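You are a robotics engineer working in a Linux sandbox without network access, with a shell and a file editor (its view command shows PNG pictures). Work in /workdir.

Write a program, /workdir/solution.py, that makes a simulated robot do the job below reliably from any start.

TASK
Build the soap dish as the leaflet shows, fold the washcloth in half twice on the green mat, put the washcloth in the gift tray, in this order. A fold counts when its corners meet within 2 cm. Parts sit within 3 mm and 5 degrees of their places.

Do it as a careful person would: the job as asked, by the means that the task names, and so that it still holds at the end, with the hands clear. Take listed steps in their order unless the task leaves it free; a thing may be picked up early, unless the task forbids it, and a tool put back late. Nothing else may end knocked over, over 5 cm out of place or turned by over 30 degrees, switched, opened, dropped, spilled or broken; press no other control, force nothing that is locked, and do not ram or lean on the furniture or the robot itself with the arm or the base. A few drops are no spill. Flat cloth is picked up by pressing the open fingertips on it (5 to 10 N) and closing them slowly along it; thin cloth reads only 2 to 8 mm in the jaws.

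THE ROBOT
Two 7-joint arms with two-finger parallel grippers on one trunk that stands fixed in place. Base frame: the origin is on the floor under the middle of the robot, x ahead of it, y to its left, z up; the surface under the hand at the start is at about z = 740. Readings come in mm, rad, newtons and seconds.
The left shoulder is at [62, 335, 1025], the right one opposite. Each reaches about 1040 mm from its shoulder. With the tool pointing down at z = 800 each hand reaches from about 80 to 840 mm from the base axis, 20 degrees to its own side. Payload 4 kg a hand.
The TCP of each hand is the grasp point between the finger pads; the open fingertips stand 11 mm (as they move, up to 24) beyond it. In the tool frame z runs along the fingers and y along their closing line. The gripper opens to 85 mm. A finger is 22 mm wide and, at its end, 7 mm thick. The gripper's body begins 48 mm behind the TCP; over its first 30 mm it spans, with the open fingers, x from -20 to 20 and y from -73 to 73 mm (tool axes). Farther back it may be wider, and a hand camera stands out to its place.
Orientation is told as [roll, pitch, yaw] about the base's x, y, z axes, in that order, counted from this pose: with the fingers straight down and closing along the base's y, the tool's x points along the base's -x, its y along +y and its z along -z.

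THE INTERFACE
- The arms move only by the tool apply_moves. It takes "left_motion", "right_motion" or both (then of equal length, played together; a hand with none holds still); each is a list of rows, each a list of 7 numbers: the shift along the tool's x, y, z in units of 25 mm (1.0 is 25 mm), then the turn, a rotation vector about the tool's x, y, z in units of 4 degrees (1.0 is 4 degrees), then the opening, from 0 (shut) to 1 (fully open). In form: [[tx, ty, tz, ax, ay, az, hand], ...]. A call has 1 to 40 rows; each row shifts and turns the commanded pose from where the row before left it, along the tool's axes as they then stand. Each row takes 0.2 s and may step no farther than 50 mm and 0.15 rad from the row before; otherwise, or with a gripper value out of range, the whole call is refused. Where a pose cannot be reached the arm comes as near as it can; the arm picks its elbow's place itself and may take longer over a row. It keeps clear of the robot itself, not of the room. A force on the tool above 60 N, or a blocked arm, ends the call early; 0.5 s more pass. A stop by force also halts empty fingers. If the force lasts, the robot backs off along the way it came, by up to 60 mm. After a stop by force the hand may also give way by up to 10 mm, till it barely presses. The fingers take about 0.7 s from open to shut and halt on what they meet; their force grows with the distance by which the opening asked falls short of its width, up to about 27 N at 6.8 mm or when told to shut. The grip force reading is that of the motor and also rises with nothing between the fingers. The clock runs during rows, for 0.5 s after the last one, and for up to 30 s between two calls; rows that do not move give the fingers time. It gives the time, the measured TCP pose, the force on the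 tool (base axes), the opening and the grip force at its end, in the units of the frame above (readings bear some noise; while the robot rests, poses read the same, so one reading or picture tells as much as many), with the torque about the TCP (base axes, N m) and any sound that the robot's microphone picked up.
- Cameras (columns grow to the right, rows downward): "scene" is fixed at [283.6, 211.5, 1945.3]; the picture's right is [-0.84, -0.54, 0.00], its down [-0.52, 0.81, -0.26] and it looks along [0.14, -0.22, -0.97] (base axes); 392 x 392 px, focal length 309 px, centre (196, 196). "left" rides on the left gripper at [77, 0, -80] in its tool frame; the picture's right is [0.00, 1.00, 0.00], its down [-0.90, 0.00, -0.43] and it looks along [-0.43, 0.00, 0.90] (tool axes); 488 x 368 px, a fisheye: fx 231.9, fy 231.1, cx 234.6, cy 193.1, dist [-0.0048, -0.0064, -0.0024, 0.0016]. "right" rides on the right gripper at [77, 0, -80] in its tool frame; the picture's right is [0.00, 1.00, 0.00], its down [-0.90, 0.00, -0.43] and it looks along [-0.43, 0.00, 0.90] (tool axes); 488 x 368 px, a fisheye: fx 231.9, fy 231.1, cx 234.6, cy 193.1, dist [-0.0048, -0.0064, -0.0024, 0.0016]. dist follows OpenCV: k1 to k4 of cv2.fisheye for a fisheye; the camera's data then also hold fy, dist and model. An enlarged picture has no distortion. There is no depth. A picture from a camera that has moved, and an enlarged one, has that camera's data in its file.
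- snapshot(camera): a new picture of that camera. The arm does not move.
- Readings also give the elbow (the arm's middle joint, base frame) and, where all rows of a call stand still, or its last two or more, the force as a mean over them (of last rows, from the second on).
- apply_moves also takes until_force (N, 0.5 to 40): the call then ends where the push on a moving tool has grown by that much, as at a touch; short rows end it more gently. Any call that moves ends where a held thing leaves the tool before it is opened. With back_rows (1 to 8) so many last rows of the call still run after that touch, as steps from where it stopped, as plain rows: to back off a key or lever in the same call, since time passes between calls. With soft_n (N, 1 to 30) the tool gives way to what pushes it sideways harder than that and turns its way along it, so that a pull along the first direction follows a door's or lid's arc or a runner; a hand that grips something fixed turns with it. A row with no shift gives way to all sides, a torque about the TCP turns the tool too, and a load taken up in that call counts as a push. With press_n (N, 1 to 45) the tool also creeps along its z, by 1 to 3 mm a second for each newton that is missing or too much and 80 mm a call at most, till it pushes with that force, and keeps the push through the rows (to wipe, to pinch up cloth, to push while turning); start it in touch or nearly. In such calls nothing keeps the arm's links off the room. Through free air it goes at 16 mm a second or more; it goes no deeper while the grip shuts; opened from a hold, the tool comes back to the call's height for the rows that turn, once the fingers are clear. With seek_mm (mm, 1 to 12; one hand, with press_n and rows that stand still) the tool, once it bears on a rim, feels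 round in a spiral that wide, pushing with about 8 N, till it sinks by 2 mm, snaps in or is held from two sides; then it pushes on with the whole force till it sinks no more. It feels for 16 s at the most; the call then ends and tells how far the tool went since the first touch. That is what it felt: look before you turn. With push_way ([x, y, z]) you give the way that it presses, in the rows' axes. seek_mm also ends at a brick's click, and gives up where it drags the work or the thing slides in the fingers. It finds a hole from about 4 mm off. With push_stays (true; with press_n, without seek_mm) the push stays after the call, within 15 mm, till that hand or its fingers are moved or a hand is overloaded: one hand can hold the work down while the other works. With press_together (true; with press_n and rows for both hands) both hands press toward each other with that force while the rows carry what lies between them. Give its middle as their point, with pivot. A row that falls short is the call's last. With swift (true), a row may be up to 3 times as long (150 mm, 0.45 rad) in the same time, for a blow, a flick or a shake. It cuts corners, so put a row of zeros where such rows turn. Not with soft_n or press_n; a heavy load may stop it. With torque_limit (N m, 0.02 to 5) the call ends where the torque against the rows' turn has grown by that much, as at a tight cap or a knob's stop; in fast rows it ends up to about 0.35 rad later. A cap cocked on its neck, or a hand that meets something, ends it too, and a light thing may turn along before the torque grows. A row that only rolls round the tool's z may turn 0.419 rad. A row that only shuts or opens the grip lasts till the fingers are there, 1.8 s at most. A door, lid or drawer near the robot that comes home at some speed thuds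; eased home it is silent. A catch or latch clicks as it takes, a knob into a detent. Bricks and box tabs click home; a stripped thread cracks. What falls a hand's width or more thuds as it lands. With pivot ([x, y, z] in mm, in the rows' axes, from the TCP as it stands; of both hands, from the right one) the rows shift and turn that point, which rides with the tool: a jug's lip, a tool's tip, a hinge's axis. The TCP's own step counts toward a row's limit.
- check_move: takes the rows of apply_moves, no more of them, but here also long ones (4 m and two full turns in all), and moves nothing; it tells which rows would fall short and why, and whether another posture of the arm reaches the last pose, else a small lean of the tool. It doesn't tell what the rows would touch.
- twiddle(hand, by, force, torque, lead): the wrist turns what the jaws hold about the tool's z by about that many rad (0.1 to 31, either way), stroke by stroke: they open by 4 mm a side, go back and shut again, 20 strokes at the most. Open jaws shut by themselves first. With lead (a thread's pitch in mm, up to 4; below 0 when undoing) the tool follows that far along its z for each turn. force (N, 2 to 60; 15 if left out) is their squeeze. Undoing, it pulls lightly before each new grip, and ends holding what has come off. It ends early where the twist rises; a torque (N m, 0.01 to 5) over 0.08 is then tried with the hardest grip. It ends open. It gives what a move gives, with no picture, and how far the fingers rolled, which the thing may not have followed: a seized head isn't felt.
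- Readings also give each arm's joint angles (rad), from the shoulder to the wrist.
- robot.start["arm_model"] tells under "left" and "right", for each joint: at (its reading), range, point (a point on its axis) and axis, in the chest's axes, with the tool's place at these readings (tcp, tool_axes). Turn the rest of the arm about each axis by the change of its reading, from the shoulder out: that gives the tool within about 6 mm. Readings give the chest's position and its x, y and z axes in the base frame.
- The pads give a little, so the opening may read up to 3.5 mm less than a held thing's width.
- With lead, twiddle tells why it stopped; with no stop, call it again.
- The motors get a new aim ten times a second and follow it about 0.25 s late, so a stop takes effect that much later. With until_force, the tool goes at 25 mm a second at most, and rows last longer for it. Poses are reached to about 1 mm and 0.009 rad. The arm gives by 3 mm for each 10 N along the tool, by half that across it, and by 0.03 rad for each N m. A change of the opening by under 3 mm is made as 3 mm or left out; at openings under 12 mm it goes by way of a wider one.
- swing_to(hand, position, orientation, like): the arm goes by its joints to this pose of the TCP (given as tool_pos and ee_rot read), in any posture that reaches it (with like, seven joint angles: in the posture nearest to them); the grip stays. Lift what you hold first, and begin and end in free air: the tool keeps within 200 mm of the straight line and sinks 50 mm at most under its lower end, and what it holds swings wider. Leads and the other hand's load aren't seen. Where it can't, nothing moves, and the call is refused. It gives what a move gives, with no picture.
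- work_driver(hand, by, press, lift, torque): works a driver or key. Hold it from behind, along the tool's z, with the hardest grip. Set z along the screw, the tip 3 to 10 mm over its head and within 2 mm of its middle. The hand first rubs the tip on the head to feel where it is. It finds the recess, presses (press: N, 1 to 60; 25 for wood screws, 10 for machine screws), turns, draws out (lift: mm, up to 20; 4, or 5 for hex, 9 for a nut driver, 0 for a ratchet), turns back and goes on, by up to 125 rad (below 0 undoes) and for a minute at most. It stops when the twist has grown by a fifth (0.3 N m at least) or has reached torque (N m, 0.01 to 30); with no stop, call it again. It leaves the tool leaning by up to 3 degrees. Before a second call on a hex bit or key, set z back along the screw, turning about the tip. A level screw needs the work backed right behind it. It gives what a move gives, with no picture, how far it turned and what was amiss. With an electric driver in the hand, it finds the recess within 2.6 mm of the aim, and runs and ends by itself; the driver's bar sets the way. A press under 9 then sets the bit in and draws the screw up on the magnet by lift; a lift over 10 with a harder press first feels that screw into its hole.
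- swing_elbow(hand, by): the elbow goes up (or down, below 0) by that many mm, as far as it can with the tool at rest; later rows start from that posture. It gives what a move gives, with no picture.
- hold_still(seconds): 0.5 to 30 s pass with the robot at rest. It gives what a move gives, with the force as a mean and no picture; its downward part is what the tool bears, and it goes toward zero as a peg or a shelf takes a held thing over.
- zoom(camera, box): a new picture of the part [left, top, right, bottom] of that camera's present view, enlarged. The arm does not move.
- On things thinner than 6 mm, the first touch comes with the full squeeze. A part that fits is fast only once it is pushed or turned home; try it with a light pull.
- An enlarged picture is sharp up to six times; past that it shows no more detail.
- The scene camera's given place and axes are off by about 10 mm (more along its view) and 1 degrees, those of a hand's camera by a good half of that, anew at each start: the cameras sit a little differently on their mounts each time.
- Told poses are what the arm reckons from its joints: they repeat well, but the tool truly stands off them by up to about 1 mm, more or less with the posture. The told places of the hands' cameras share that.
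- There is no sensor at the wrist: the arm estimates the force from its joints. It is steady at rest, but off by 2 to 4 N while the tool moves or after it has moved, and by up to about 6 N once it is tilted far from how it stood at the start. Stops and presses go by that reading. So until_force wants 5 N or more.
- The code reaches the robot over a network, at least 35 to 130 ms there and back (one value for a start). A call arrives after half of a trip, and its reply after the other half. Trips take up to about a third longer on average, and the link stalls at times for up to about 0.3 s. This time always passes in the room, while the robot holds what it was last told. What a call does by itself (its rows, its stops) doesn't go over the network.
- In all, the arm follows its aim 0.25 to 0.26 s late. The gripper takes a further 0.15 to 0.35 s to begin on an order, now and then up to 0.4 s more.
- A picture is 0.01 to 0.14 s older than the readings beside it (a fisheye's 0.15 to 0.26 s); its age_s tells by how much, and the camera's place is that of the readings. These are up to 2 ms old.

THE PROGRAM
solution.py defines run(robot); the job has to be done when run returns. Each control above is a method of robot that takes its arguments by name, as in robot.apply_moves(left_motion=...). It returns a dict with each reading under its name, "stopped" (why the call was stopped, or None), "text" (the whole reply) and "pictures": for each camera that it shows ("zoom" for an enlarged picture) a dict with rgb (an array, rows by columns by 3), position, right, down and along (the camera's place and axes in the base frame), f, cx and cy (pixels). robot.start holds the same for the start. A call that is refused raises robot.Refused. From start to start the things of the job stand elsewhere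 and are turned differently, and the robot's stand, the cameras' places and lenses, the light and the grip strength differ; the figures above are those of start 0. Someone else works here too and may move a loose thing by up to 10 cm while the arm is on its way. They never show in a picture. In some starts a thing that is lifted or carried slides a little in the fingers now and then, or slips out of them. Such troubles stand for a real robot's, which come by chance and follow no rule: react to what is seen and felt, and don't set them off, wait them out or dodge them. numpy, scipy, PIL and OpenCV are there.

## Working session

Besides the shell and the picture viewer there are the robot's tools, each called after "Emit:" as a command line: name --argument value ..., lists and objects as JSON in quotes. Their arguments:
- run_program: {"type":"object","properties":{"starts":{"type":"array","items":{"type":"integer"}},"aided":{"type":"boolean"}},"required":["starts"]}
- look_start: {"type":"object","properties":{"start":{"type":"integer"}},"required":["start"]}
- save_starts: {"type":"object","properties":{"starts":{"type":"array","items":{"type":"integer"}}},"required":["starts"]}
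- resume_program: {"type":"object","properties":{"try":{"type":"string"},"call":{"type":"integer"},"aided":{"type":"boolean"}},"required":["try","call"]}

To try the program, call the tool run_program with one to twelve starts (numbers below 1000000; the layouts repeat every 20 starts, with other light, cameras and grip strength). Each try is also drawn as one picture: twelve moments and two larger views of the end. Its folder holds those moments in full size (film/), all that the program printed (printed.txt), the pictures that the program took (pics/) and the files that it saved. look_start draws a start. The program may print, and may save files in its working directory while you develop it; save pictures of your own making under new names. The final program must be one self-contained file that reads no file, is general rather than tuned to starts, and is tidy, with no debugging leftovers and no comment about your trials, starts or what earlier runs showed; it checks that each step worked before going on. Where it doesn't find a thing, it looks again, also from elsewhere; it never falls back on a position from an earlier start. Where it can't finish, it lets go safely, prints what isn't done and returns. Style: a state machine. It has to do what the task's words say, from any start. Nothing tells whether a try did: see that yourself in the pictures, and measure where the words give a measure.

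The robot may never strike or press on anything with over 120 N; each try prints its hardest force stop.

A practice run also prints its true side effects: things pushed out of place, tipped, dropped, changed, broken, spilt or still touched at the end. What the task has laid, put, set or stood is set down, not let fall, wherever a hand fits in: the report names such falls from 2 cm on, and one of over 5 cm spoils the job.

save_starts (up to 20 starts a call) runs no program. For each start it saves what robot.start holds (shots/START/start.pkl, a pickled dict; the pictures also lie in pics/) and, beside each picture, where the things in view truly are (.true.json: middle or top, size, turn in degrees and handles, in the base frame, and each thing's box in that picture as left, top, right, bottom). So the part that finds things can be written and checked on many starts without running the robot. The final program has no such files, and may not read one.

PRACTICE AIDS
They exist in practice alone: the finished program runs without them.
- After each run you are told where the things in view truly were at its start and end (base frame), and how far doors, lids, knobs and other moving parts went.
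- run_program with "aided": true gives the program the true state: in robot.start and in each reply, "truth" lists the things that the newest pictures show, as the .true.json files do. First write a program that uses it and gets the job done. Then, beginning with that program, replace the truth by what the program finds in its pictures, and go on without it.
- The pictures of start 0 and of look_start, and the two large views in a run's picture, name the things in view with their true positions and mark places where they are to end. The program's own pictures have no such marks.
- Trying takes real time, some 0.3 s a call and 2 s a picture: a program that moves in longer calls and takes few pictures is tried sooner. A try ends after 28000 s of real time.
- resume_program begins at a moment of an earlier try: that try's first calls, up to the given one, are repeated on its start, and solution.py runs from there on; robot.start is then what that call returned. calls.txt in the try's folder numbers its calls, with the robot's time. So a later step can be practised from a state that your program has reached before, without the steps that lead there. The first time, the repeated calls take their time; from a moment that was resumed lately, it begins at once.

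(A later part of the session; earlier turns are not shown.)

```bash
cd /workdir; cat src/s40_dish.py
```

```text
# ---------------------------------------------------------------- the soap dish

CARRY = 776.0                   # a part's underside clears the tray's rim and the other parts
RIM = FRAME.top - POCKET_FLOOR  # how deep the pockets are
HOVER = 38.0                    # how far over a grasp the hand stops to look

# A grip turns the hand by turn against the part, shuts from opening to size and reaches bite below the
# part's top; along and across set it off from the part's middle. Each list has its best grip first.
Grip = namedtuple('Grip', 'turn size opening bite along across lean', defaults=(0, 0, 0))
GRIPS = {
    SLAT: [Grip(0, 12, 22, 7), Grip(0, 12, 17, 7), Grip(0, 12, 17, 7, 14), Grip(0, 12, 17, 7, -14),
           Grip(PI / 2, 67, 75, 7)],
    TOPPLED_SLAT: [Grip(PI / 2, 67, 77, 6, lean=-0.5), Grip(PI / 2, 67, 77, 3, lean=0.8)],
    SOAP: [Grip(0, 52, 66, 16), Grip(0, 52, 59, 12), Grip(PI / 2, 78, 85, 14)],
}
ASKEW_GRIPS = [Grip(0, 14, 30, 7), Grip(PI / 2, 67, 85, 7), Grip(0, 14, 30, 7, 16), Grip(0, 14, 30, 7, -16)]
PAIR_GRIPS = [Grip(PI / 2, 67, 85, 7, across=side * 10) for side in (1, -1)]

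# A lump is what shows of a slat that lies askew, or of two that touch.
Lump = namedtuple('Lump', 'place width')


def grip_spot(place, grip, height=0.0):
    return placed(np.array([grip.along, grip.across, height]), place)


def grasp_pose(part, grip):
    """The right tool's pose for this grip, leaning if it has to reach."""
    tips = grip_spot(part.place, grip, part.shape.top - grip.bite)
    depth = tip_depth(grip.size)
    grasp = pose(*tips[:2], tips[2] + depth, wrist_yaw('right', tips, part.place[5] + grip.turn), grip.lean)
    if not grip.lean:
        grasp = within_reach('right', grasp)
    grasp[:3] = tips - depth * tool_axes(grasp)[:, 2]
    return grasp


def tool_for(tool, part, goal):
    """The right tool's pose that brings a part which it holds to the goal, or to the goal turned end for end."""
    moved = follow(tool, part, goal)
    return follow(tool, part, goal + pose(0, 0, 0, wrist_yaw('right', moved, moved[5]) - moved[5]))


def outside(points, centre, yaw, half):
    """How far points lie outside an upright box of these half sizes; below zero if they are within it."""
    return (abs(turned(points[..., :2] - centre[:2], -yaw)) - half).max(-1)


def outside_fingers(points, place, grip):
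    return outside(points, grip_spot(place, grip), place[5] + grip.turn, [11, grip.opening / 2 + 12])


class DishStates:
    """The states that build the dish, all with the right hand. Each returns the next state."""

    def scan(self, spots, height):
        """Views from over these spots, one after the other."""
        for spot in spots:
            place = within_reach('right', lookout([max(spot[0], 350), spot[1]], height, PI))
            if shortfall('right', place) < 10:
                self.arms.travel('right', place, width=FULL_WIDTH, rest=2)
                yield self.arms.look('right', [*spot, MAT], 1.1 * height)

    def look_down(self, thing, yaw):
        """A close view from over a thing, with the seated slats blanked out of it."""
        yaw = wrist_yaw('right', thing, yaw)
        self.arms.travel('right', within_reach('right', lookout(thing, 170, yaw, 0.0)), width=FULL_WIDTH, rest=2)
        return self.arms.look('right', [*thing[:2], MAT + 20], 115).without(self.seated_slats())

    def locate(self, shape, near):
        """Finds the frame or the tray on the mat, looking first where it was last seen."""
        spots = ([] if near is None else [near[:2]]) + [(x, y) for x in (560, 400, 700) for y in (-280, -80, -450)]
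        for view in self.scan(spots, 340 if shape is TRAY else 280):
            for place in shape.find(view, 0.0 if near is None else near[5]):
                return place
        raise Trouble('the tray was not found' if shape is TRAY else 'the frame was not found')

    def view_frame(self):
        """Measures the frame from above, searching for it if it has been moved."""
        for _ in range(3):
            view = self.look_down(self.frame, self.frame[5] + PI / 2)
            frame, grade = FRAME.fit(view, self.frame, LYING, 6.0)
            print('    frame', (frame - self.frame)[[0, 1, 2]].round(1), 'grade %.2f' % grade)  #DEV
            if grade > GOOD_GRADE:
                self.frame = frame
                return view
            self.frame = self.locate(FRAME, self.frame)
        raise Trouble('the frame could not be measured')

    def seated_slats(self):
        return [Part(SLAT, seat(self.frame, pocket)) for pocket in POCKETS if pocket not in self.empty]

    def is_seated(self, view, pocket):
        goal = seat(self.frame, pocket)
        slat, grade = SEATED_SLAT.fit(view, goal, LYING, 2.5, partly=True)
        print('    seated?', pocket, ((slat - goal)[:3] @ axes_of(goal)).round(1), (slat - goal)[5].round(3), '%.2f' % grade)  #DEV
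        return grade > 0.5 and length(slat[:2] - goal[:2]) < 2.2 and abs(slat[5] - goal[5]) < 0.05

    def inspect_dish(self):
        """Looks at the dish and goes on with whatever it lacks."""
        self.arms.relax()
        view = self.view_frame()
        if self.just_set is SLAT:
            self.just_set = None
            if self.is_seated(view, self.empty[0]):
                self.empty.pop(0)
        if self.empty:
            self.lump = self.nearest_lump(view.without(self.seated_slats()), self.frame, 150)
            in_way = self.lump and outside(self.lump.place, self.frame, self.frame[5], FRAME.half) < 28
            return self.grab_lump if in_way else self.find_parts
        return self.inspect_soap

    def inspect_soap(self):
        view, goal = self.arms.look('right', raised(self.frame, 40), 100), soap_seat(self.frame)
        soap, grade = SOAP.fit(view, goal, LYING, 10.0)
        print('    soap', (soap - goal).round(2), grade)  #DEV
        if grade < GOOD_GRADE:
            self.done.discard('dish')
            return self.find_parts
        miss = length(soap[:2] - goal[:2])
        tolerance = 2.6 if 'dish' in self.done or self.visits.get('set_soap', 0) > 2 else 1.8
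        if miss < tolerance and abs(wrap(soap[5] - goal[5], PI)) < 0.06:
            self.done.add('dish')
            return None if 'tray' in self.done else self.plan_work
        if self.just_set is SOAP and miss < 4:
            self.soap_aim[:2] -= 0.7 * (soap - goal)[:2]
        self.done.discard('dish')
        self.parts = [Part(SOAP, soap)]
        return self.pick_part

    def over_tray(self, points, margin=0.0):
        return outside(points, self.tray, self.tray[5], TRAY.half) < margin

    def in_stock_area(self, points):
        """Which points lie on the mat, short of the leaflet with its pictures of parts."""
        return (points[..., 0] > self.edge + 2) & (points[..., 0] < self.edge + 500)

    def nearest_lump(self, view, centre, half):
        """The slat-sized patch of wood that lies nearest a centre, or None."""
        plan = Plan(view, centre, half, MAT + 20)
        wood = is_pale(plan.rgb) & (is_tan(plan.rgb) | ~self.over_tray(plan.xy, 25))
        wood &= self.in_stock_area(view.on_level(plan.pixels.reshape(-1, 2), MAT)).reshape(wood.shape)
        wood = plan.grown(plan.grown(wood, -3), 3)
        joined = wood | plan.grown(wood, 12) & np.isnan(plan.rgb[..., 0])
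        joined = wood | plan.grown(plan.grown(joined, -5), 5)
        lumps = []
        for patch in plan.patches(joined):
            middle, yaw, long, wide = tight_box(plan.xy[patch])
            whole = plan.seen[plan.grown(patch, 2)].all()
            print('    patch', middle.round(), round(yaw, 2), round(long), round(wide)) if long > 20 else 0  #DEV
            if whole and 35 < long < 100 and 8 < wide < 60 and all(length(middle - ghost) > 15 for ghost in self.ghosts):
                lumps.append(Lump(pose(*middle, MAT + 20, yaw), wide))
        return min(lumps, key=lambda lump: length(lump.place[:2] - centre[:2]), default=None)

    def loose_parts(self, view):
        """The soap and the slats that a view shows to lie free."""
        view, parts = view.without(self.seated_slats() if self.empty else []), []
        for shapes in ([SOAP], [SLAT, TOPPLED_SLAT]):
            for guess in shapes[0].candidates(view, view.eye, 230, MAT + 3 + shapes[0].top):
                part, grade = best_fit(view, shapes, guess)
                taken = [other.place[:2] for other in parts] + self.ghosts
                new = all(length(part.place[:2] - other) > 10 for other in taken)
                if grade > GOOD_GRADE and new and self.in_stock_area(part.place):
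                    parts.append(part)
        return parts

    def wanted(self):
        return [part for part in self.parts if (part.shape is SOAP) != bool(self.empty)]

    def find_parts(self):
        """Looks for the next part in the tray, then by the frame, then farther round them."""
        middle = (self.tray[:2] + self.frame[:2]) / 2
        around = [middle + offset for offset in ([0, 0], [0, 200], [0, -200], [230, 0], [-120, 170], [-120, -170])]
        for number, view in enumerate(self.scan([self.tray[:2], self.frame[:2] + [40, 0]] + around, 250)):
            self.parts = self.loose_parts(view)
            if number == 0:
                tray, grade = TRAY.fit(view, self.tray, LYING, 8.0)
                print('    tray', (tray - self.tray)[:2].round(1), 'grade %.2f' % grade, len(self.parts))  #DEV
                self.tray = tray if grade > GOOD_GRADE else self.locate(TRAY, self.tray)
                self.stock = self.parts
            if self.wanted():
                return self.pick_part
            self.lump = self.empty and self.nearest_lump(view.without(self.seated_slats()), view.eye, 170)
            if self.lump:
                return self.grab_lump
        if self.ghosts:
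            self.ghosts = []
            return self.inspect_dish
        raise Trouble('a slat was not found' if self.empty else 'the soap was not found')

    def obstacles(self, but):
        """Points on the edges of the tray, the dish and the loose parts, but for a part at one place."""
        loose = [part for part in self.stock + self.parts if length(part.place[:2] - but[:2]) > 10]
        things = [Part(TRAY, self.tray), Part(FRAME, self.frame)] + self.seated_slats() + loose
        return np.concatenate([placed(shape.points, place) for shape, place in things])

    def failures(self, place, grip):
        return sum(grip == old and length(place[:2] - spot[:2]) < 15 for spot, old in self.failed_grips)

    def merit(self, part, grip):
        """Rates a grip by the room for its fingers, the arm's reach, its rank and how often it has failed."""
        grasp, points = grasp_pose(part, grip), self.obstacles(part.place)
        points = points[points[:, 2] > min(part.place[2] + part.shape.top - grip.bite - 3, MAT + 20)]
        room = outside_fingers(points, part.place, grip).min()
        reach = max(shortfall('right', raised(grasp, height)) for height in (0, HOVER))
        rank = GRIPS[part.shape].index(grip)
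        return min(room, 2) - reach - 3 * abs(grasp[4] - grip.lean) - 0.7 * rank - 8 * self.failures(part.place, grip)

    def close_look(self, rough, grip):
        """Hovers over a part and gives it as it truly lies; None for a part that is gone or a slat that lies askew."""
        self.arms.travel('right', raised(grasp_pose(rough, grip), HOVER), width=max(grip.opening, 30), rest=2)
        view = self.arms.look('right', rough.place, 65)
        (shape, place), grade = best_fit(view, [SOAP] if rough.shape is SOAP else [SLAT, TOPPLED_SLAT], rough.place)
        print('    close', '%.2f' % grade, place.round(2), shape.top, tuple(np.round(grip, 1).tolist()))  #DEV
        floor = TRAY_FLOOR if self.over_tray(place) else MAT
        if shape is SOAP and length(place[:2] - self.frame[:2]) < 20:
            floor = soap_seat(self.frame)[2] - SOAP.top
        if grade > 0.7 and abs(place[2] - shape.top - floor) < 5 and abs(place[4]) < 0.08:
            return Part(shape, shape.fit(view, pose(*place[:2], floor + shape.top, place[5]), LYING, 3.0)[0])
        return Part(shape, place) if shape is SOAP and grade > GOOD_GRADE else None

    def pick_part(self):
        """Takes whichever wanted part gives the best grip."""
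        rough, grip = max(((part, grip) for part in self.wanted() for grip in GRIPS[part.shape]),
                          key=lambda choice: self.merit(*choice))
        part = self.close_look(rough, grip)
        if part and part.shape is not rough.shape and not self.failures(part.place, grip):
            self.failed_grips.append((part.place, grip))
            self.parts = [part]
            return self.pick_part
        if part and part.shape is rough.shape and self.take(part, grip):
            if part.shape is TOPPLED_SLAT or abs(self.holding - grip.size) > 2.5:
                return self.put_aside
            return self.set_soap if part.shape is SOAP else self.set_slat
        self.failed_grips.append((rough.place, grip))
        if rough.shape is not SOAP and (part is None or len(self.failed_grips) > 2):
            self.lump = Lump(rough.place, 0)
            return self.grab_lump
        return self.inspect_dish

    def grab_lump(self):
        """Takes a slat that lies askew or against another, reaching as low as what lies round it allows."""
        rough = self.lump.place
        lump = self.nearest_lump(self.look_down(rough, rough[5]), rough, 90)
        if lump is None or length(lump.place[:2] - rough[:2]) > 25:
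            self.ghosts.append(rough[:2])
            return self.find_parts
        points, floor = self.obstacles(lump.place), TRAY_FLOOR if self.over_tray(lump.place) else MAT
        levels = {grip: points[outside_fingers(points, lump.place, grip) < -2, 2].max(initial=floor + 2) + 1.5
                  for grip in (PAIR_GRIPS if lump.width > 25 else []) + ASKEW_GRIPS}
        grip = min(levels, key=lambda grip: levels[grip] + 30 * self.failures(lump.place, grip) + list(levels).index(grip))
        print('    lump', lump.place.round(2), round(lump.width), tuple(np.round(grip, 1).tolist()), levels[grip].round())  #DEV
        part = Part(SLAT, pose(*lump.place[:2], levels[grip] + grip.bite - SLAT.top, lump.place[5]))
        self.arms.travel('right', raised(grasp_pose(part, grip), HOVER), width=grip.opening)
        if self.take(part, grip):
            return self.put_aside
        self.failed_grips.append((lump.place, grip))
        return self.inspect_dish

    def take(self, part, grip):
        """Goes down round a part, shuts the fingers on it and lifts it. Tells whether they hold it."""
        arms, grasp, shut = self.arms, grasp_pose(part, grip), max(grip.size - 14, 0)
        arms.go('right', raised(grasp, 24), width=grip.opening, rest=1)
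        arms.go('right', grasp, step=3, until_force=7)
        landed = arms.place('right')[2] > grasp[2] + 0.6 * grip.bite
        if not landed:
            arms.grip('right', shut)
        print('    take', (arms.place('right')[2] - grasp[2]).round(1), arms.width('right'))  #DEV
        if landed or arms.width('right') < shut + 7:
            arms.grip('right', grip.opening)
            arms.go('right', raised(grasp, HOVER))
            return False
        self.held, self.held_by, self.holding = part, arms.place('right'), arms.width('right')
        self.just_set, self.misses = None, 0
        self.done.clear()
        arms.go('right', raised(self.held_by, max(CARRY + part.shape.top - part.place[2], 15)), step=15, rest=2)
        if self.still_holds():
            self.failed_grips = []
        return self.still_holds()

    def still_holds(self):
        if self.holding and self.arms.width('right') < self.arms.asked['right'] + 6:
            print('    LOST', self.arms.width('right'))  #DEV
            self.holding = None
        return self.holding is not None

    def let_go(self, gap, rise):
        """Opens the fingers by a gap and draws them straight up."""
        self.arms.grip('right', min(self.arms.width('right') + gap, FULL_WIDTH))
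        self.holding = None
        self.arms.go('right', raised(self.arms.place('right'), rise), step=15)

    def measure_held(self):
        """The held part's pose as the camera sees it, or None if that isn't plain to see."""
        shape, tool = self.held.shape, self.arms.place('right')
        expected = follow(self.held.place, self.held_by, tool)
        view = self.arms.look('right', expected, shape.boxes.max() + 18)
        place, grade = shape.fit(view, expected, GRIPPED, 4.0, partly=True)
        print('    held', ((place - expected)[:3] @ axes_of(expected)).round(1), '%.2f' % grade)  #DEV
        if grade < 0.75:
            slipped, slipped_grade = shape.fit(view, expected, SLIPPED, 14.0, partly=True)
            print('    slipped?', ((slipped - expected)[:3] @ axes_of(expected)).round(1), slipped[4].round(2), '%.2f' % slipped_grade)  #DEV
            if slipped_grade > grade + 0.2:
                place, grade = slipped, slipped_grade
        return place if grade > GOOD_GRADE else None

    def line_up(self, place_in):
        """Brings the held part over its place in the frame and measures both. Gives the tool's pose for
        setting it down, or None if the part is lost, sits badly in the fingers or the frame has been moved.
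        """
        arms, goal = self.arms, place_in(self.frame)
        over = raised(tool_for(self.held_by, self.held.place, goal), max(CARRY + self.held.shape.top - goal[2], 12))
        if shortfall('right', over) > 15:
            return None
        arms.travel('right', over, step=30, rest=2)
        held = self.measure_held() if self.still_holds() else None
        if held is None:
            return None
        view = arms.look('right', (2 * goal + self.frame) / 3, 95).without(self.seated_slats() + [(self.held.shape, held)])
        frame, grade = FRAME.fit(view, self.frame, KNOWN, 2.0, partly=True)
        print('    frame', (frame - self.frame)[[0, 1, 2]].round(1), 'grade %.2f' % grade)  #DEV
        return tool_for(arms.place('right'), held, place_in(frame)) if grade > 0.5 else None

    def set_slat(self):
        """Lowers the slat into the first empty pocket; if it meets the rim, lifts it and aims anew."""
        arms, pocket = self.arms, self.empty[0]
        goal = self.line_up(lambda frame: seat(frame, pocket))
        if goal is None:
            return self.put_aside
        print('    correction', (goal - arms.place('right')).round(2))  #DEV
        arms.go('right', raised(goal, 17), raised(goal, RIM + 3), step=10)
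        arms.go('right', raised(goal, -1.5), step=1.7, until_force=5)
        print('    short by', (arms.place('right') - goal).round(1)[:3])  #DEV
        if not self.still_holds():
            return self.put_aside
        if arms.place('right')[2] - goal[2] > 2.5:
            self.misses += 1
            arms.go('right', raised(goal, 20), step=10)
            return self.set_slat if self.misses < 3 else self.put_aside
        self.let_go(4, 30)
        self.just_set = SLAT
        return self.inspect_dish

    def set_soap(self):
        goal = self.line_up(lambda frame: soap_seat(frame) + self.soap_aim)
        if goal is None:
            return self.put_aside
        self.arms.go('right', raised(goal, 6), step=10)
        self.arms.go('right', raised(goal, -4), step=1.7, until_force=5)
        print('    short by', (self.arms.place('right') - goal).round(1)[:3])  #DEV
        self.let_go(12, 40)
        self.just_set = SOAP
        return self.inspect_dish

    def put_aside(self):
        """Sets the held part down where the tray has most room, to be taken anew; a toppled slat is stood up."""
        if self.still_holds():
            shape, place = self.held
            roll, height = 0.0, shape.top
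            if shape is TOPPLED_SLAT:
                roll, height = math.copysign(1.35, self.held_by[4] * math.sin(self.held_by[5] - place[5])), 10.5
            spots = [pose(*placed(np.array([x, y, TRAY_FLOOR - MAT + height]), self.tray), self.tray[5] + turn, 0, roll)
                     for x in range(-90, 91, 10) for y in range(-70, 71, 10) for turn in (0, PI / 2)]
            tools, points = [tool_for(self.held_by, place, spot) for spot in spots], self.obstacles(place)
            goal = tools[np.argmax([outside(points, spot, spot[5], shape.half + 18).min()
                                    - shortfall('right', raised(tool, HOVER)) for spot, tool in zip(spots, tools)])]
            print('    aside', goal.round(2))  #DEV
            self.arms.travel('right', raised(goal, CARRY + 10 - TRAY_FLOOR), step=30)
            self.arms.go('right', raised(goal, -10), step=3, until_force=6)
            self.let_go(12, HOVER)
            self.stock = self.stock + [Part(shape, follow(place, self.held_by, goal))]
        elif self.arms.place('right')[2] < CARRY + 30:
            self.arms.go('right', raised(self.arms.place('right'), 30))
        return self.inspect_dish
```

```bash
cd /workdir; cat src/s50_outline.py src/s90_job.py; cat dev/build.sh dev/hook.py dev/e4.py
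```

```text
# ---------------------------------------------------------------- the cloth in pictures

CLOTH_SIDE = 266.0
CLOTH_THICK = 4.5
PACE = 2.0                      # between the points of an outline

# The least and the greatest lengths of the sides, shortest first, of a cloth that lies neatly with no, one or two folds.
NEAT_SIDES = [([260] * 4, [285] * 4),
              ([124, 124, 264, 272], [139, 139, 277, 282]),
              ([125] * 4, [139, 139, 139, 149])]
OUTER_SPAN = 254.5              # what the top and the bottom layer of the second fold measure together
HEM_HEIGHT = 28.0               # of the top layer's end, which stands up a little

# A corner's index counts along the outline, inward is the heading of its bisector, and its grade
# tells from 0 to 1 how much it is like one of the cloth's own corners.
Corner = namedtuple('Corner', 'index point inward grade')


def cloth_patch(plan, bare):
    """The patch of cloth in a plan, or None. Glare counts as cloth only where bare says that nothing white lies."""
    pink = is_pink(plan.rgb)
    patches = plan.patches(plan.grown(plan.grown(pink | is_glaring(plan.rgb) & bare, -2), 2))[:5]
    patch = max(patches, key=lambda patch: (patch & pink).sum(), default=None)
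    if patch is None or patch.sum() * plan.grain ** 2 < 2500 or (patch & pink).sum() * plan.grain ** 2 < 500:
        return None
    return ndimage.binary_fill_holes(plan.grown(plan.grown(patch, 2), -2))


def hem_depth(view, corner, out, along):
    """How far within a corner the top layer ends: at the innermost sharp line that runs along the cloth's side."""
    depths, runs, slants = np.arange(-4, 48, 0.25), np.arange(-10, 11), np.linspace(-0.4, 0.4, 17)
    sharpness = []
    for slant in slants:
        points = corner[:2] - (depths + slant * runs[:, None])[..., None] * out + (runs[:, None, None] - 19) * along
        colours = view.colours(view.project(np.dstack([points, np.full(points.shape[:2], corner[2])])))
        sharpness.append(abs(ndimage.gaussian_filter1d(np.log(colours[..., 1] + 5).mean(0), 2, order=1)))
    best = np.max(sharpness, axis=0)
    lines = np.flatnonzero((best == ndimage.maximum_filter1d(best, 9)) & (best > 0.008))
    if not len(lines):
        return math.inf
    return depths[lines[-1]] + 14 * slants[np.argmax(sharpness, axis=0)[lines[-1]]]


class Outline:
    """The rim of the cloth as a plan shows it, running anticlockwise."""

    def __init__(self, plan, patch):
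        self.plan, self.patch = plan, patch
        self.middle, self.area = plan.xy[patch].mean(0), patch.sum() * plan.grain ** 2
        cells = max(cv2.findContours(patch.astype(np.uint8), cv2.RETR_EXTERNAL, cv2.CHAIN_APPROX_NONE)[0], key=len)
        rim = ndimage.gaussian_filter1d(plan.xy[cells[:, 0, 1], cells[:, 0, 0]], 1.5, axis=0, mode='wrap')
        rim = rim if cv2.contourArea(rim.astype(np.float32), oriented=True) > 0 else rim[::-1]
        run = np.r_[0, np.cumsum(length(np.diff(rim, axis=0)))]
        self.points = np.column_stack([np.interp(np.arange(0, run[-1], PACE), run, part) for part in rim.T])
        self.corners = self.find_corners()

    def chords(self, span):
        """From each point, the ways to the points that lie this far ahead and behind along the rim."""
        return [np.roll(self.points, side * round(span / PACE), axis=0) - self.points for side in (-1, 1)]

    def angles(self, span):
        """The inner angle at each point, measured over this span."""
        ahead, behind = (np.arctan2(chord[:, 1], chord[:, 0]) for chord in self.chords(span))
        return (behind - ahead) % (2 * PI)

    def find_corners(self):
        wide, close = self.angles(30), self.angles(8)
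        both, ahead = wide + close, self.chords(30)[0]
        tips = np.flatnonzero((both == ndimage.minimum_filter1d(both, 21, mode='wrap')) & (wide < 2.3))
        grades = np.clip((2.5 - close) / 0.6, 0, 1) * np.clip(1.4 - abs(wide - PI / 2) / 0.5, 0.2, 1)
        return [Corner(tip, self.points[tip], heading(ahead[tip]) + wide[tip] / 2, grades[tip]) for tip in tips]

    def between(self, first, second):
        """The rim from one corner on to another."""
        count = (second.index - first.index) % len(self.points)
        return np.roll(self.points, -first.index, axis=0)[:count + 1]

    def edge_grade(self, first, second):
        """How much the rim from one corner on to another is like one of the cloth's own edges."""
        rim = self.between(first, second)
        size = np.clip(1.5 - abs(len(rim) * PACE - CLOTH_SIDE) / 40, 0, 1)
        straightness = np.clip((length(rim[-1] - rim[0]) / (len(rim) * PACE) - 0.5) / 0.45, 0, 1)
        return size * straightness * math.sqrt(first.grade * second.grade)

    def edges(self):
        """All pairs of corners with their grades as the ends of an edge."""
        return [(self.edge_grade(*pair), *pair) for pair in itertools.permutations(self.corners, 2)]

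    def quad(self):
        """The corners, anticlockwise, of four straight lines fitted to the rim; and how far the rim strays from them."""
        middle, yaw, long, wide = tight_box(self.points)
        local, lines, stray = turned(self.points - middle, -yaw), [], 0.0
        sides = np.argmax(np.column_stack([local, -local]) - np.array([long, wide, long, wide]) / 2, axis=1)
        for side in range(4):
            out, along = turned(local[sides == side], -side * PI / 2).T
            if len(out) < 10:
                return None, math.inf
            slope, offset = np.polyfit(along, out, 1)
            stray = max(stray, abs(out - offset - slope * along).max())
            lines.append([*turned([1, -slope], side * PI / 2), offset])
        pairs = np.stack([lines, np.roll(lines, -1, axis=0)], 1)
        return middle + turned(np.linalg.solve(pairs[..., :2], pairs[..., 2:])[..., 0], yaw), stray

    def folds(self, slack):
        """How many folds the cloth has, if it lies neatly but for some slack; else None."""
        corners, stray = self.quad()
        if stray < 9.5 + slack:
            sides = np.sort(length(corners - np.roll(corners, 1, axis=0)))
            for folds, (least, most) in enumerate(NEAT_SIDES):
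                if (sides + slack > least).all() and (sides - slack < most).all():
                    return folds
        return None

    def agrees(self, view, centre):
        """Whether a later view shows the rim near a centre where it was."""
        near = length(self.points - centre[:2]) < 90
        inward = turned(np.subtract(*self.chords(8))[near], PI / 2)
        inward *= 11 / length(inward)[:, None]
        probes = np.stack([self.points[near] + inward, self.points[near] - inward])
        probes = np.dstack([probes, np.full(probes.shape[:2], MAT + 8)])
        shown = (view.shows(probes) & ~view.behind_fingers(probes.reshape(-1, 3)).reshape(2, -1)).all(0)
        colours = view.colours(view.project(probes))
        inside, beyond = (is_pink(colours) | is_glaring(colours))[0, shown], is_pink(colours)[1, shown]
        print('    agrees', shown.sum(), (inside & ~beyond).mean().round(2))  #DEV
        return shown.sum() > 5 and (inside & ~beyond).mean() > 0.6

# ---------------------------------------------------------------- the job

STEPS = {'dish': 'build the soap dish', 'folds': 'fold the washcloth twice', 'tray': 'put the washcloth in the tray'}
MOST_VISITS = 70


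class Job(DishStates, ClothStates):
    """The state machine: what is known so far, and the states that begin and end the job."""

    def __init__(self, robot):
        self.arms = Arms(robot)
        self.done, self.visits = set(), {}
        self.frame = self.tray = self.edge = None
        self.empty = list(POCKETS)                      # the pockets that have no slat yet
        self.parts, self.stock = [], []                 # the loose parts last seen, and those in the tray
        self.lump, self.ghosts = None, []               # a lump to take, and spots where there was none after all
        self.held = self.held_by = self.holding = None  # a part and the tool when it was taken, and the jaws' width
        self.just_set, self.misses, self.failed_grips = None, 0, []
        self.soap_aim = pose(0, 0, 0)                   # makes up for where the soap came to lie before
        self.work = self.spot = self.cloth = None       # where to fold, where to look, and the outline last seen
        self.folds, self.open_end = 0, np.zeros(2)      # the folds made, and the way to the corner where the layers end
        self.openings, self.tried_tips = 0, []

    def get_ready(self):
        for hand in HANDS:
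            self.arms.swing(hand, READY[hand])
        return self.calibrate

    def calibrate(self):
        """Learns each hand camera's mount and colour cast from three views of the mat."""
        arms, views = self.arms, {hand: [] for hand in HANDS}
        ahead = 520 + 50 * ((self.visits['calibrate'] - 1) % 3)
        spots = {'left': (ahead, 190), 'right': (ahead, -240)}
        for twist, height in ((-1.4, 240), (0, 330), (1.4, 240)):
            arms.move({hand: [lookout(spots[hand], height, PI + twist * SIDE[hand])] for hand in HANDS},
                      width=FULL_WIDTH, rest=2)
            for hand in HANDS:
                views[hand].append(arms.look(hand, [*spots[hand], MAT], 0.9 * height))
        mounts = {hand: fit_mount(views[hand]) for hand in HANDS}
        if any(mount is None for mount in mounts.values()):
            return self.calibrate
        arms.mount, arms.gains = mounts, {hand: fit_gains(views[hand]) for hand in HANDS}
        arms.move({'left': [PARKED['left']], 'right': [READY['right']]})
        return self.survey

    def survey(self):
        self.tray = self.locate(TRAY, None)
        self.frame = self.locate(FRAME, self.tray - pose(150, 0, 0))
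        self.edge = near_edge(self.arms.look('right', self.frame, 250))
        print('    edge', self.edge)  #DEV
        return self.inspect_dish

    def leave(self):
        """Sets down whatever the hands still hold and takes them clear of the work."""
        arms = self.arms
        if self.holding:
            self.put_aside()
        for hand in HANDS:
            if arms.asked[hand] == 0:
                arms.go(hand, raised(arms.place(hand), MAT + 40 - arms.place(hand)[2]), step=5, until_force=6)
                self.release([hand])
            arms.travel(hand, PARKED[hand])

    def run(self, state):
        try:
            while state:
                name = state.__name__
                print(name, self.arms.reading['t'])  #DEV
                self.visits[name] = self.visits.get(name, 0) + 1
                if self.visits[name] > MOST_VISITS:
                    raise Trouble('too many tries at ' + name.replace('_', ' '))
                state = state()
        except (Trouble, self.arms.robot.Refused) as trouble:
            print('Stopped:', trouble)


def run(robot):
    job = Job(robot)
    job.run(job.get_ready)
    job.run(job.leave)
    for step, words in STEPS.items():
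        print('Done:' if step in job.done else 'NOT done:', words)
#!/bin/bash
# build.sh [extra files...] : dev build; build.sh final : stripped
cd /workdir
if [ "$1" == final ]; then cat src/s*.py | grep -v '#DEV' | cat -s > /tmp/f.py; python3 dev/tidy.py /tmp/f.py > solution.py; else cat src/s*.py "$@" > solution.py; fi
python3 -m py_compile solution.py

import builtins
_log=open('log.txt','w')
def print(*a,**k):
    builtins.print(*a,**k,file=_log,flush=True)
    if str(a[0]).startswith(('Stopped','NOT','RESULT')): builtins.print(*a,**k)
np.set_printoptions(precision=2,suppress=True,linewidth=200)
import pickle,os
_meta=[]
_look=Arms.look
def _wrapped(self,hand,*a,**k):
    v=_look(self,hand,*a,**k)
    _meta.append(dict(hand=hand,mount=self.mount[hand].copy(),gains=self.gains[hand].copy(),tool=v.tool,width=v.width,truth=self.truth,t=self.reading['t']))
    pickle.dump(_meta,open('meta.pkl','wb')); print('      [view %d]'%(len(_meta)-1))
    return v
Arms.look=_wrapped

def _dish_result(job):
    T=[]
    for h,c in (('right',job.frame),):
        job.arms.travel('right',lookout(c,250,PI),rest=1); job.arms.look('right',c,200); T=job.arms.truth or []
    fr=[t for t in T if 'frame' in t['name']]
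    if not fr: return
    f=pose(*fr[0]['centre'][:2],MAT,math.radians(fr[0]['yaw'])); o=[]
    for t in T:
        if t['name']=='wooden slat' or 'soap bar' in t['name']:
            l=(np.array(t['centre'])-f[:3])@axes_of(f); o.append((round(l[0]),round(l[1]),round(l[2]),t['tilt'],round(wrap(t['yaw']-fr[0]['yaw'],90))))
    print('RESULT',[x for x in sorted(o) if not (abs(x[1])<=1 and x[2]==19 and x[3]==0)],len(o),{k[:9]:v for k,v in job.visits.items() if v>1})

def _truth(job):
    for t in job.arms.truth or []:
        if t['name']=='washcloth': return t
def _spread(C): return length(C[:,None]-C[None]).max()
def _report(self):
    t=_truth(self); o=self.cloth; n=self.nrep=getattr(self,'nrep',-1)+1
    im=np.ascontiguousarray(o.plan.rgb[::-1,::-1,::-1].clip(0,255).astype(np.uint8)); N=len(im)-1
    px=lambda p: tuple(N-int(v) for v in ((p[:2]-o.plan.origin)/o.plan.grain)[::-1])
    s=''
    if t:
        C=np.array(t['own_corners'])
        for k in C: cv2.circle(im,px(k),2,(0,255,255),-1)
        D=length(C[:,None]-C[None]); pairs=min(((0,1,2,3),(0,3,1,2)),key=lambda p:D[p[0],p[1]]+D[p[2],p[3]])
        if self.folds==1: s=' '.join(str((C[a]-C[b]).round().astype(int)) for a,b in (pairs[:2],pairs[2:]))
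        if self.folds>=2: s='spread %.0f/%.0f '%(_spread(C),_spread(C[:,:2]))+str((C-[*C[:,:2].mean(0),MAT]).round().astype(int).tolist())
        if self.folds==0: s='sides '+str([round(D[i,(i+1)%4]) for i in range(4)])
        print('    TRUE open',t['lies_open'],s); self.last=getattr(self,'last','')+(' |'+s[:26 if self.folds==1 else 12] if self.folds else '')
    x,y=px(o.middle); x=min(max(x,180),N-180); y=min(max(y,180),N-180)
    im=im[y-180:y+180,x-180:x+180].copy(); cv2.putText(im,s[:44].replace(' ',',').replace(',,',','),(2,14),0,0.5,(0,255,255))
    cv2.imwrite('c%d.png'%n,im)
FILM=False
def _film(self,tag='',hands=HANDS):
    print('   ',tag,[self.arms.width(h) for h in hands])
    if FILM: _tc(self,tag); _snap(self.arms,hands)
Job.report=_report; Job.film=_film

_frames=[]
def _snap(arms,hands=HANDS):
    for h in hands:
        p=arms.place(h); tip=p[:3]+tool_axes(p)[:,2]*28
        v=_look(arms,h,tip,55); _frames.append((h,cv2.resize(v.rgb[...,::-1].clip(0,255).astype(np.uint8),(200,200),interpolation=cv2.INTER_AREA)))
    rows=[[f for k,f in _frames if k==h] for h in HANDS]; n=max(map(len,rows))
    cv2.imwrite('snap.png',np.vstack([np.hstack(r+[np.zeros((200,200,3),np.uint8)]*(n-len(r))) for r in rows]))
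def _resume(robot,src,cls=None):
    j=(cls or Job)(robot); meta=pickle.load(open('/workdir/runs/'+src+'/meta.pkl','rb'))
    for m in meta: j.arms.mount[m['hand']]=m['mount']; j.arms.gains[m['hand']]=m['gains']
    T={t['name']:t for m in meta[::-1] for t in m['truth'] or [] if 'centre' in t}
    for k,n in (('frame','soap dish frame'),('tray','gift tray')): setattr(j,k,pose(*T[n]['centre'][:2],MAT,math.radians(T[n]['yaw'])))
    j.edge=[t for m in meta for t in m['truth'] or [] if t['name']=='green mat'][0]['top'][0]-363
    for h in HANDS:
        if j.arms.width(h)<30: j.arms.asked[h]=0
    j.plan_work(); j.spot=j.work; print('plan_work'); return j
def _tc(job,tag):
    r=job.arms.robot.snapshot(camera='scene'); t=[t for t in r.get('truth') or [] if t['name']=='washcloth']
    if not t:
        r=job.arms.robot.snapshot(camera='left'); t=[t for t in r.get('truth') or [] if t['name']=='washcloth']
    C=np.array(t[0]['own_corners']) if t else np.zeros((4,3))
    print('   ',tag,(C-[0,0,MAT]).round().astype(int).tolist(),[job.arms.width(h) for h in HANDS],'spread %.0f'%_spread(C[:,:2]))
def _side(job,hand,az,dist=150,h=60):
    """side picture from azimuth az"""
    a=job.arms; c=job.cloth.middle; yaw=wrist_yaw(hand,c,az+PI,2*PI)
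    p=pose(*(c+dist*unit(az)),MAT+h+60,yaw,-0.3); p[:3]-=tool_axes(p)@CAMERA
    a.travel(hand,p,width=85,rest=1); v=_look(a,hand,[*c,MAT+10],95); _frames.append((hand,cv2.resize(v.rgb[...,::-1].clip(0,255).astype(np.uint8),(200,200),interpolation=cv2.INTER_AREA)))
    job.nside=getattr(job,'nside',-1)+1; cv2.imwrite('side%d.png'%job.nside,v.rgb[...,::-1].clip(0,255).astype(np.uint8))
def run(robot):
    j=Job(robot); j.run(j.get_ready); j.run(j.leave)
    print('RESULT',sorted(j.done),{k[:9]:v for k,v in j.visits.items() if v>1 and k not in ('inspect_dish','find_parts','inspect_soap')},round(j.arms.reading['t']),getattr(j,'last',''))
```

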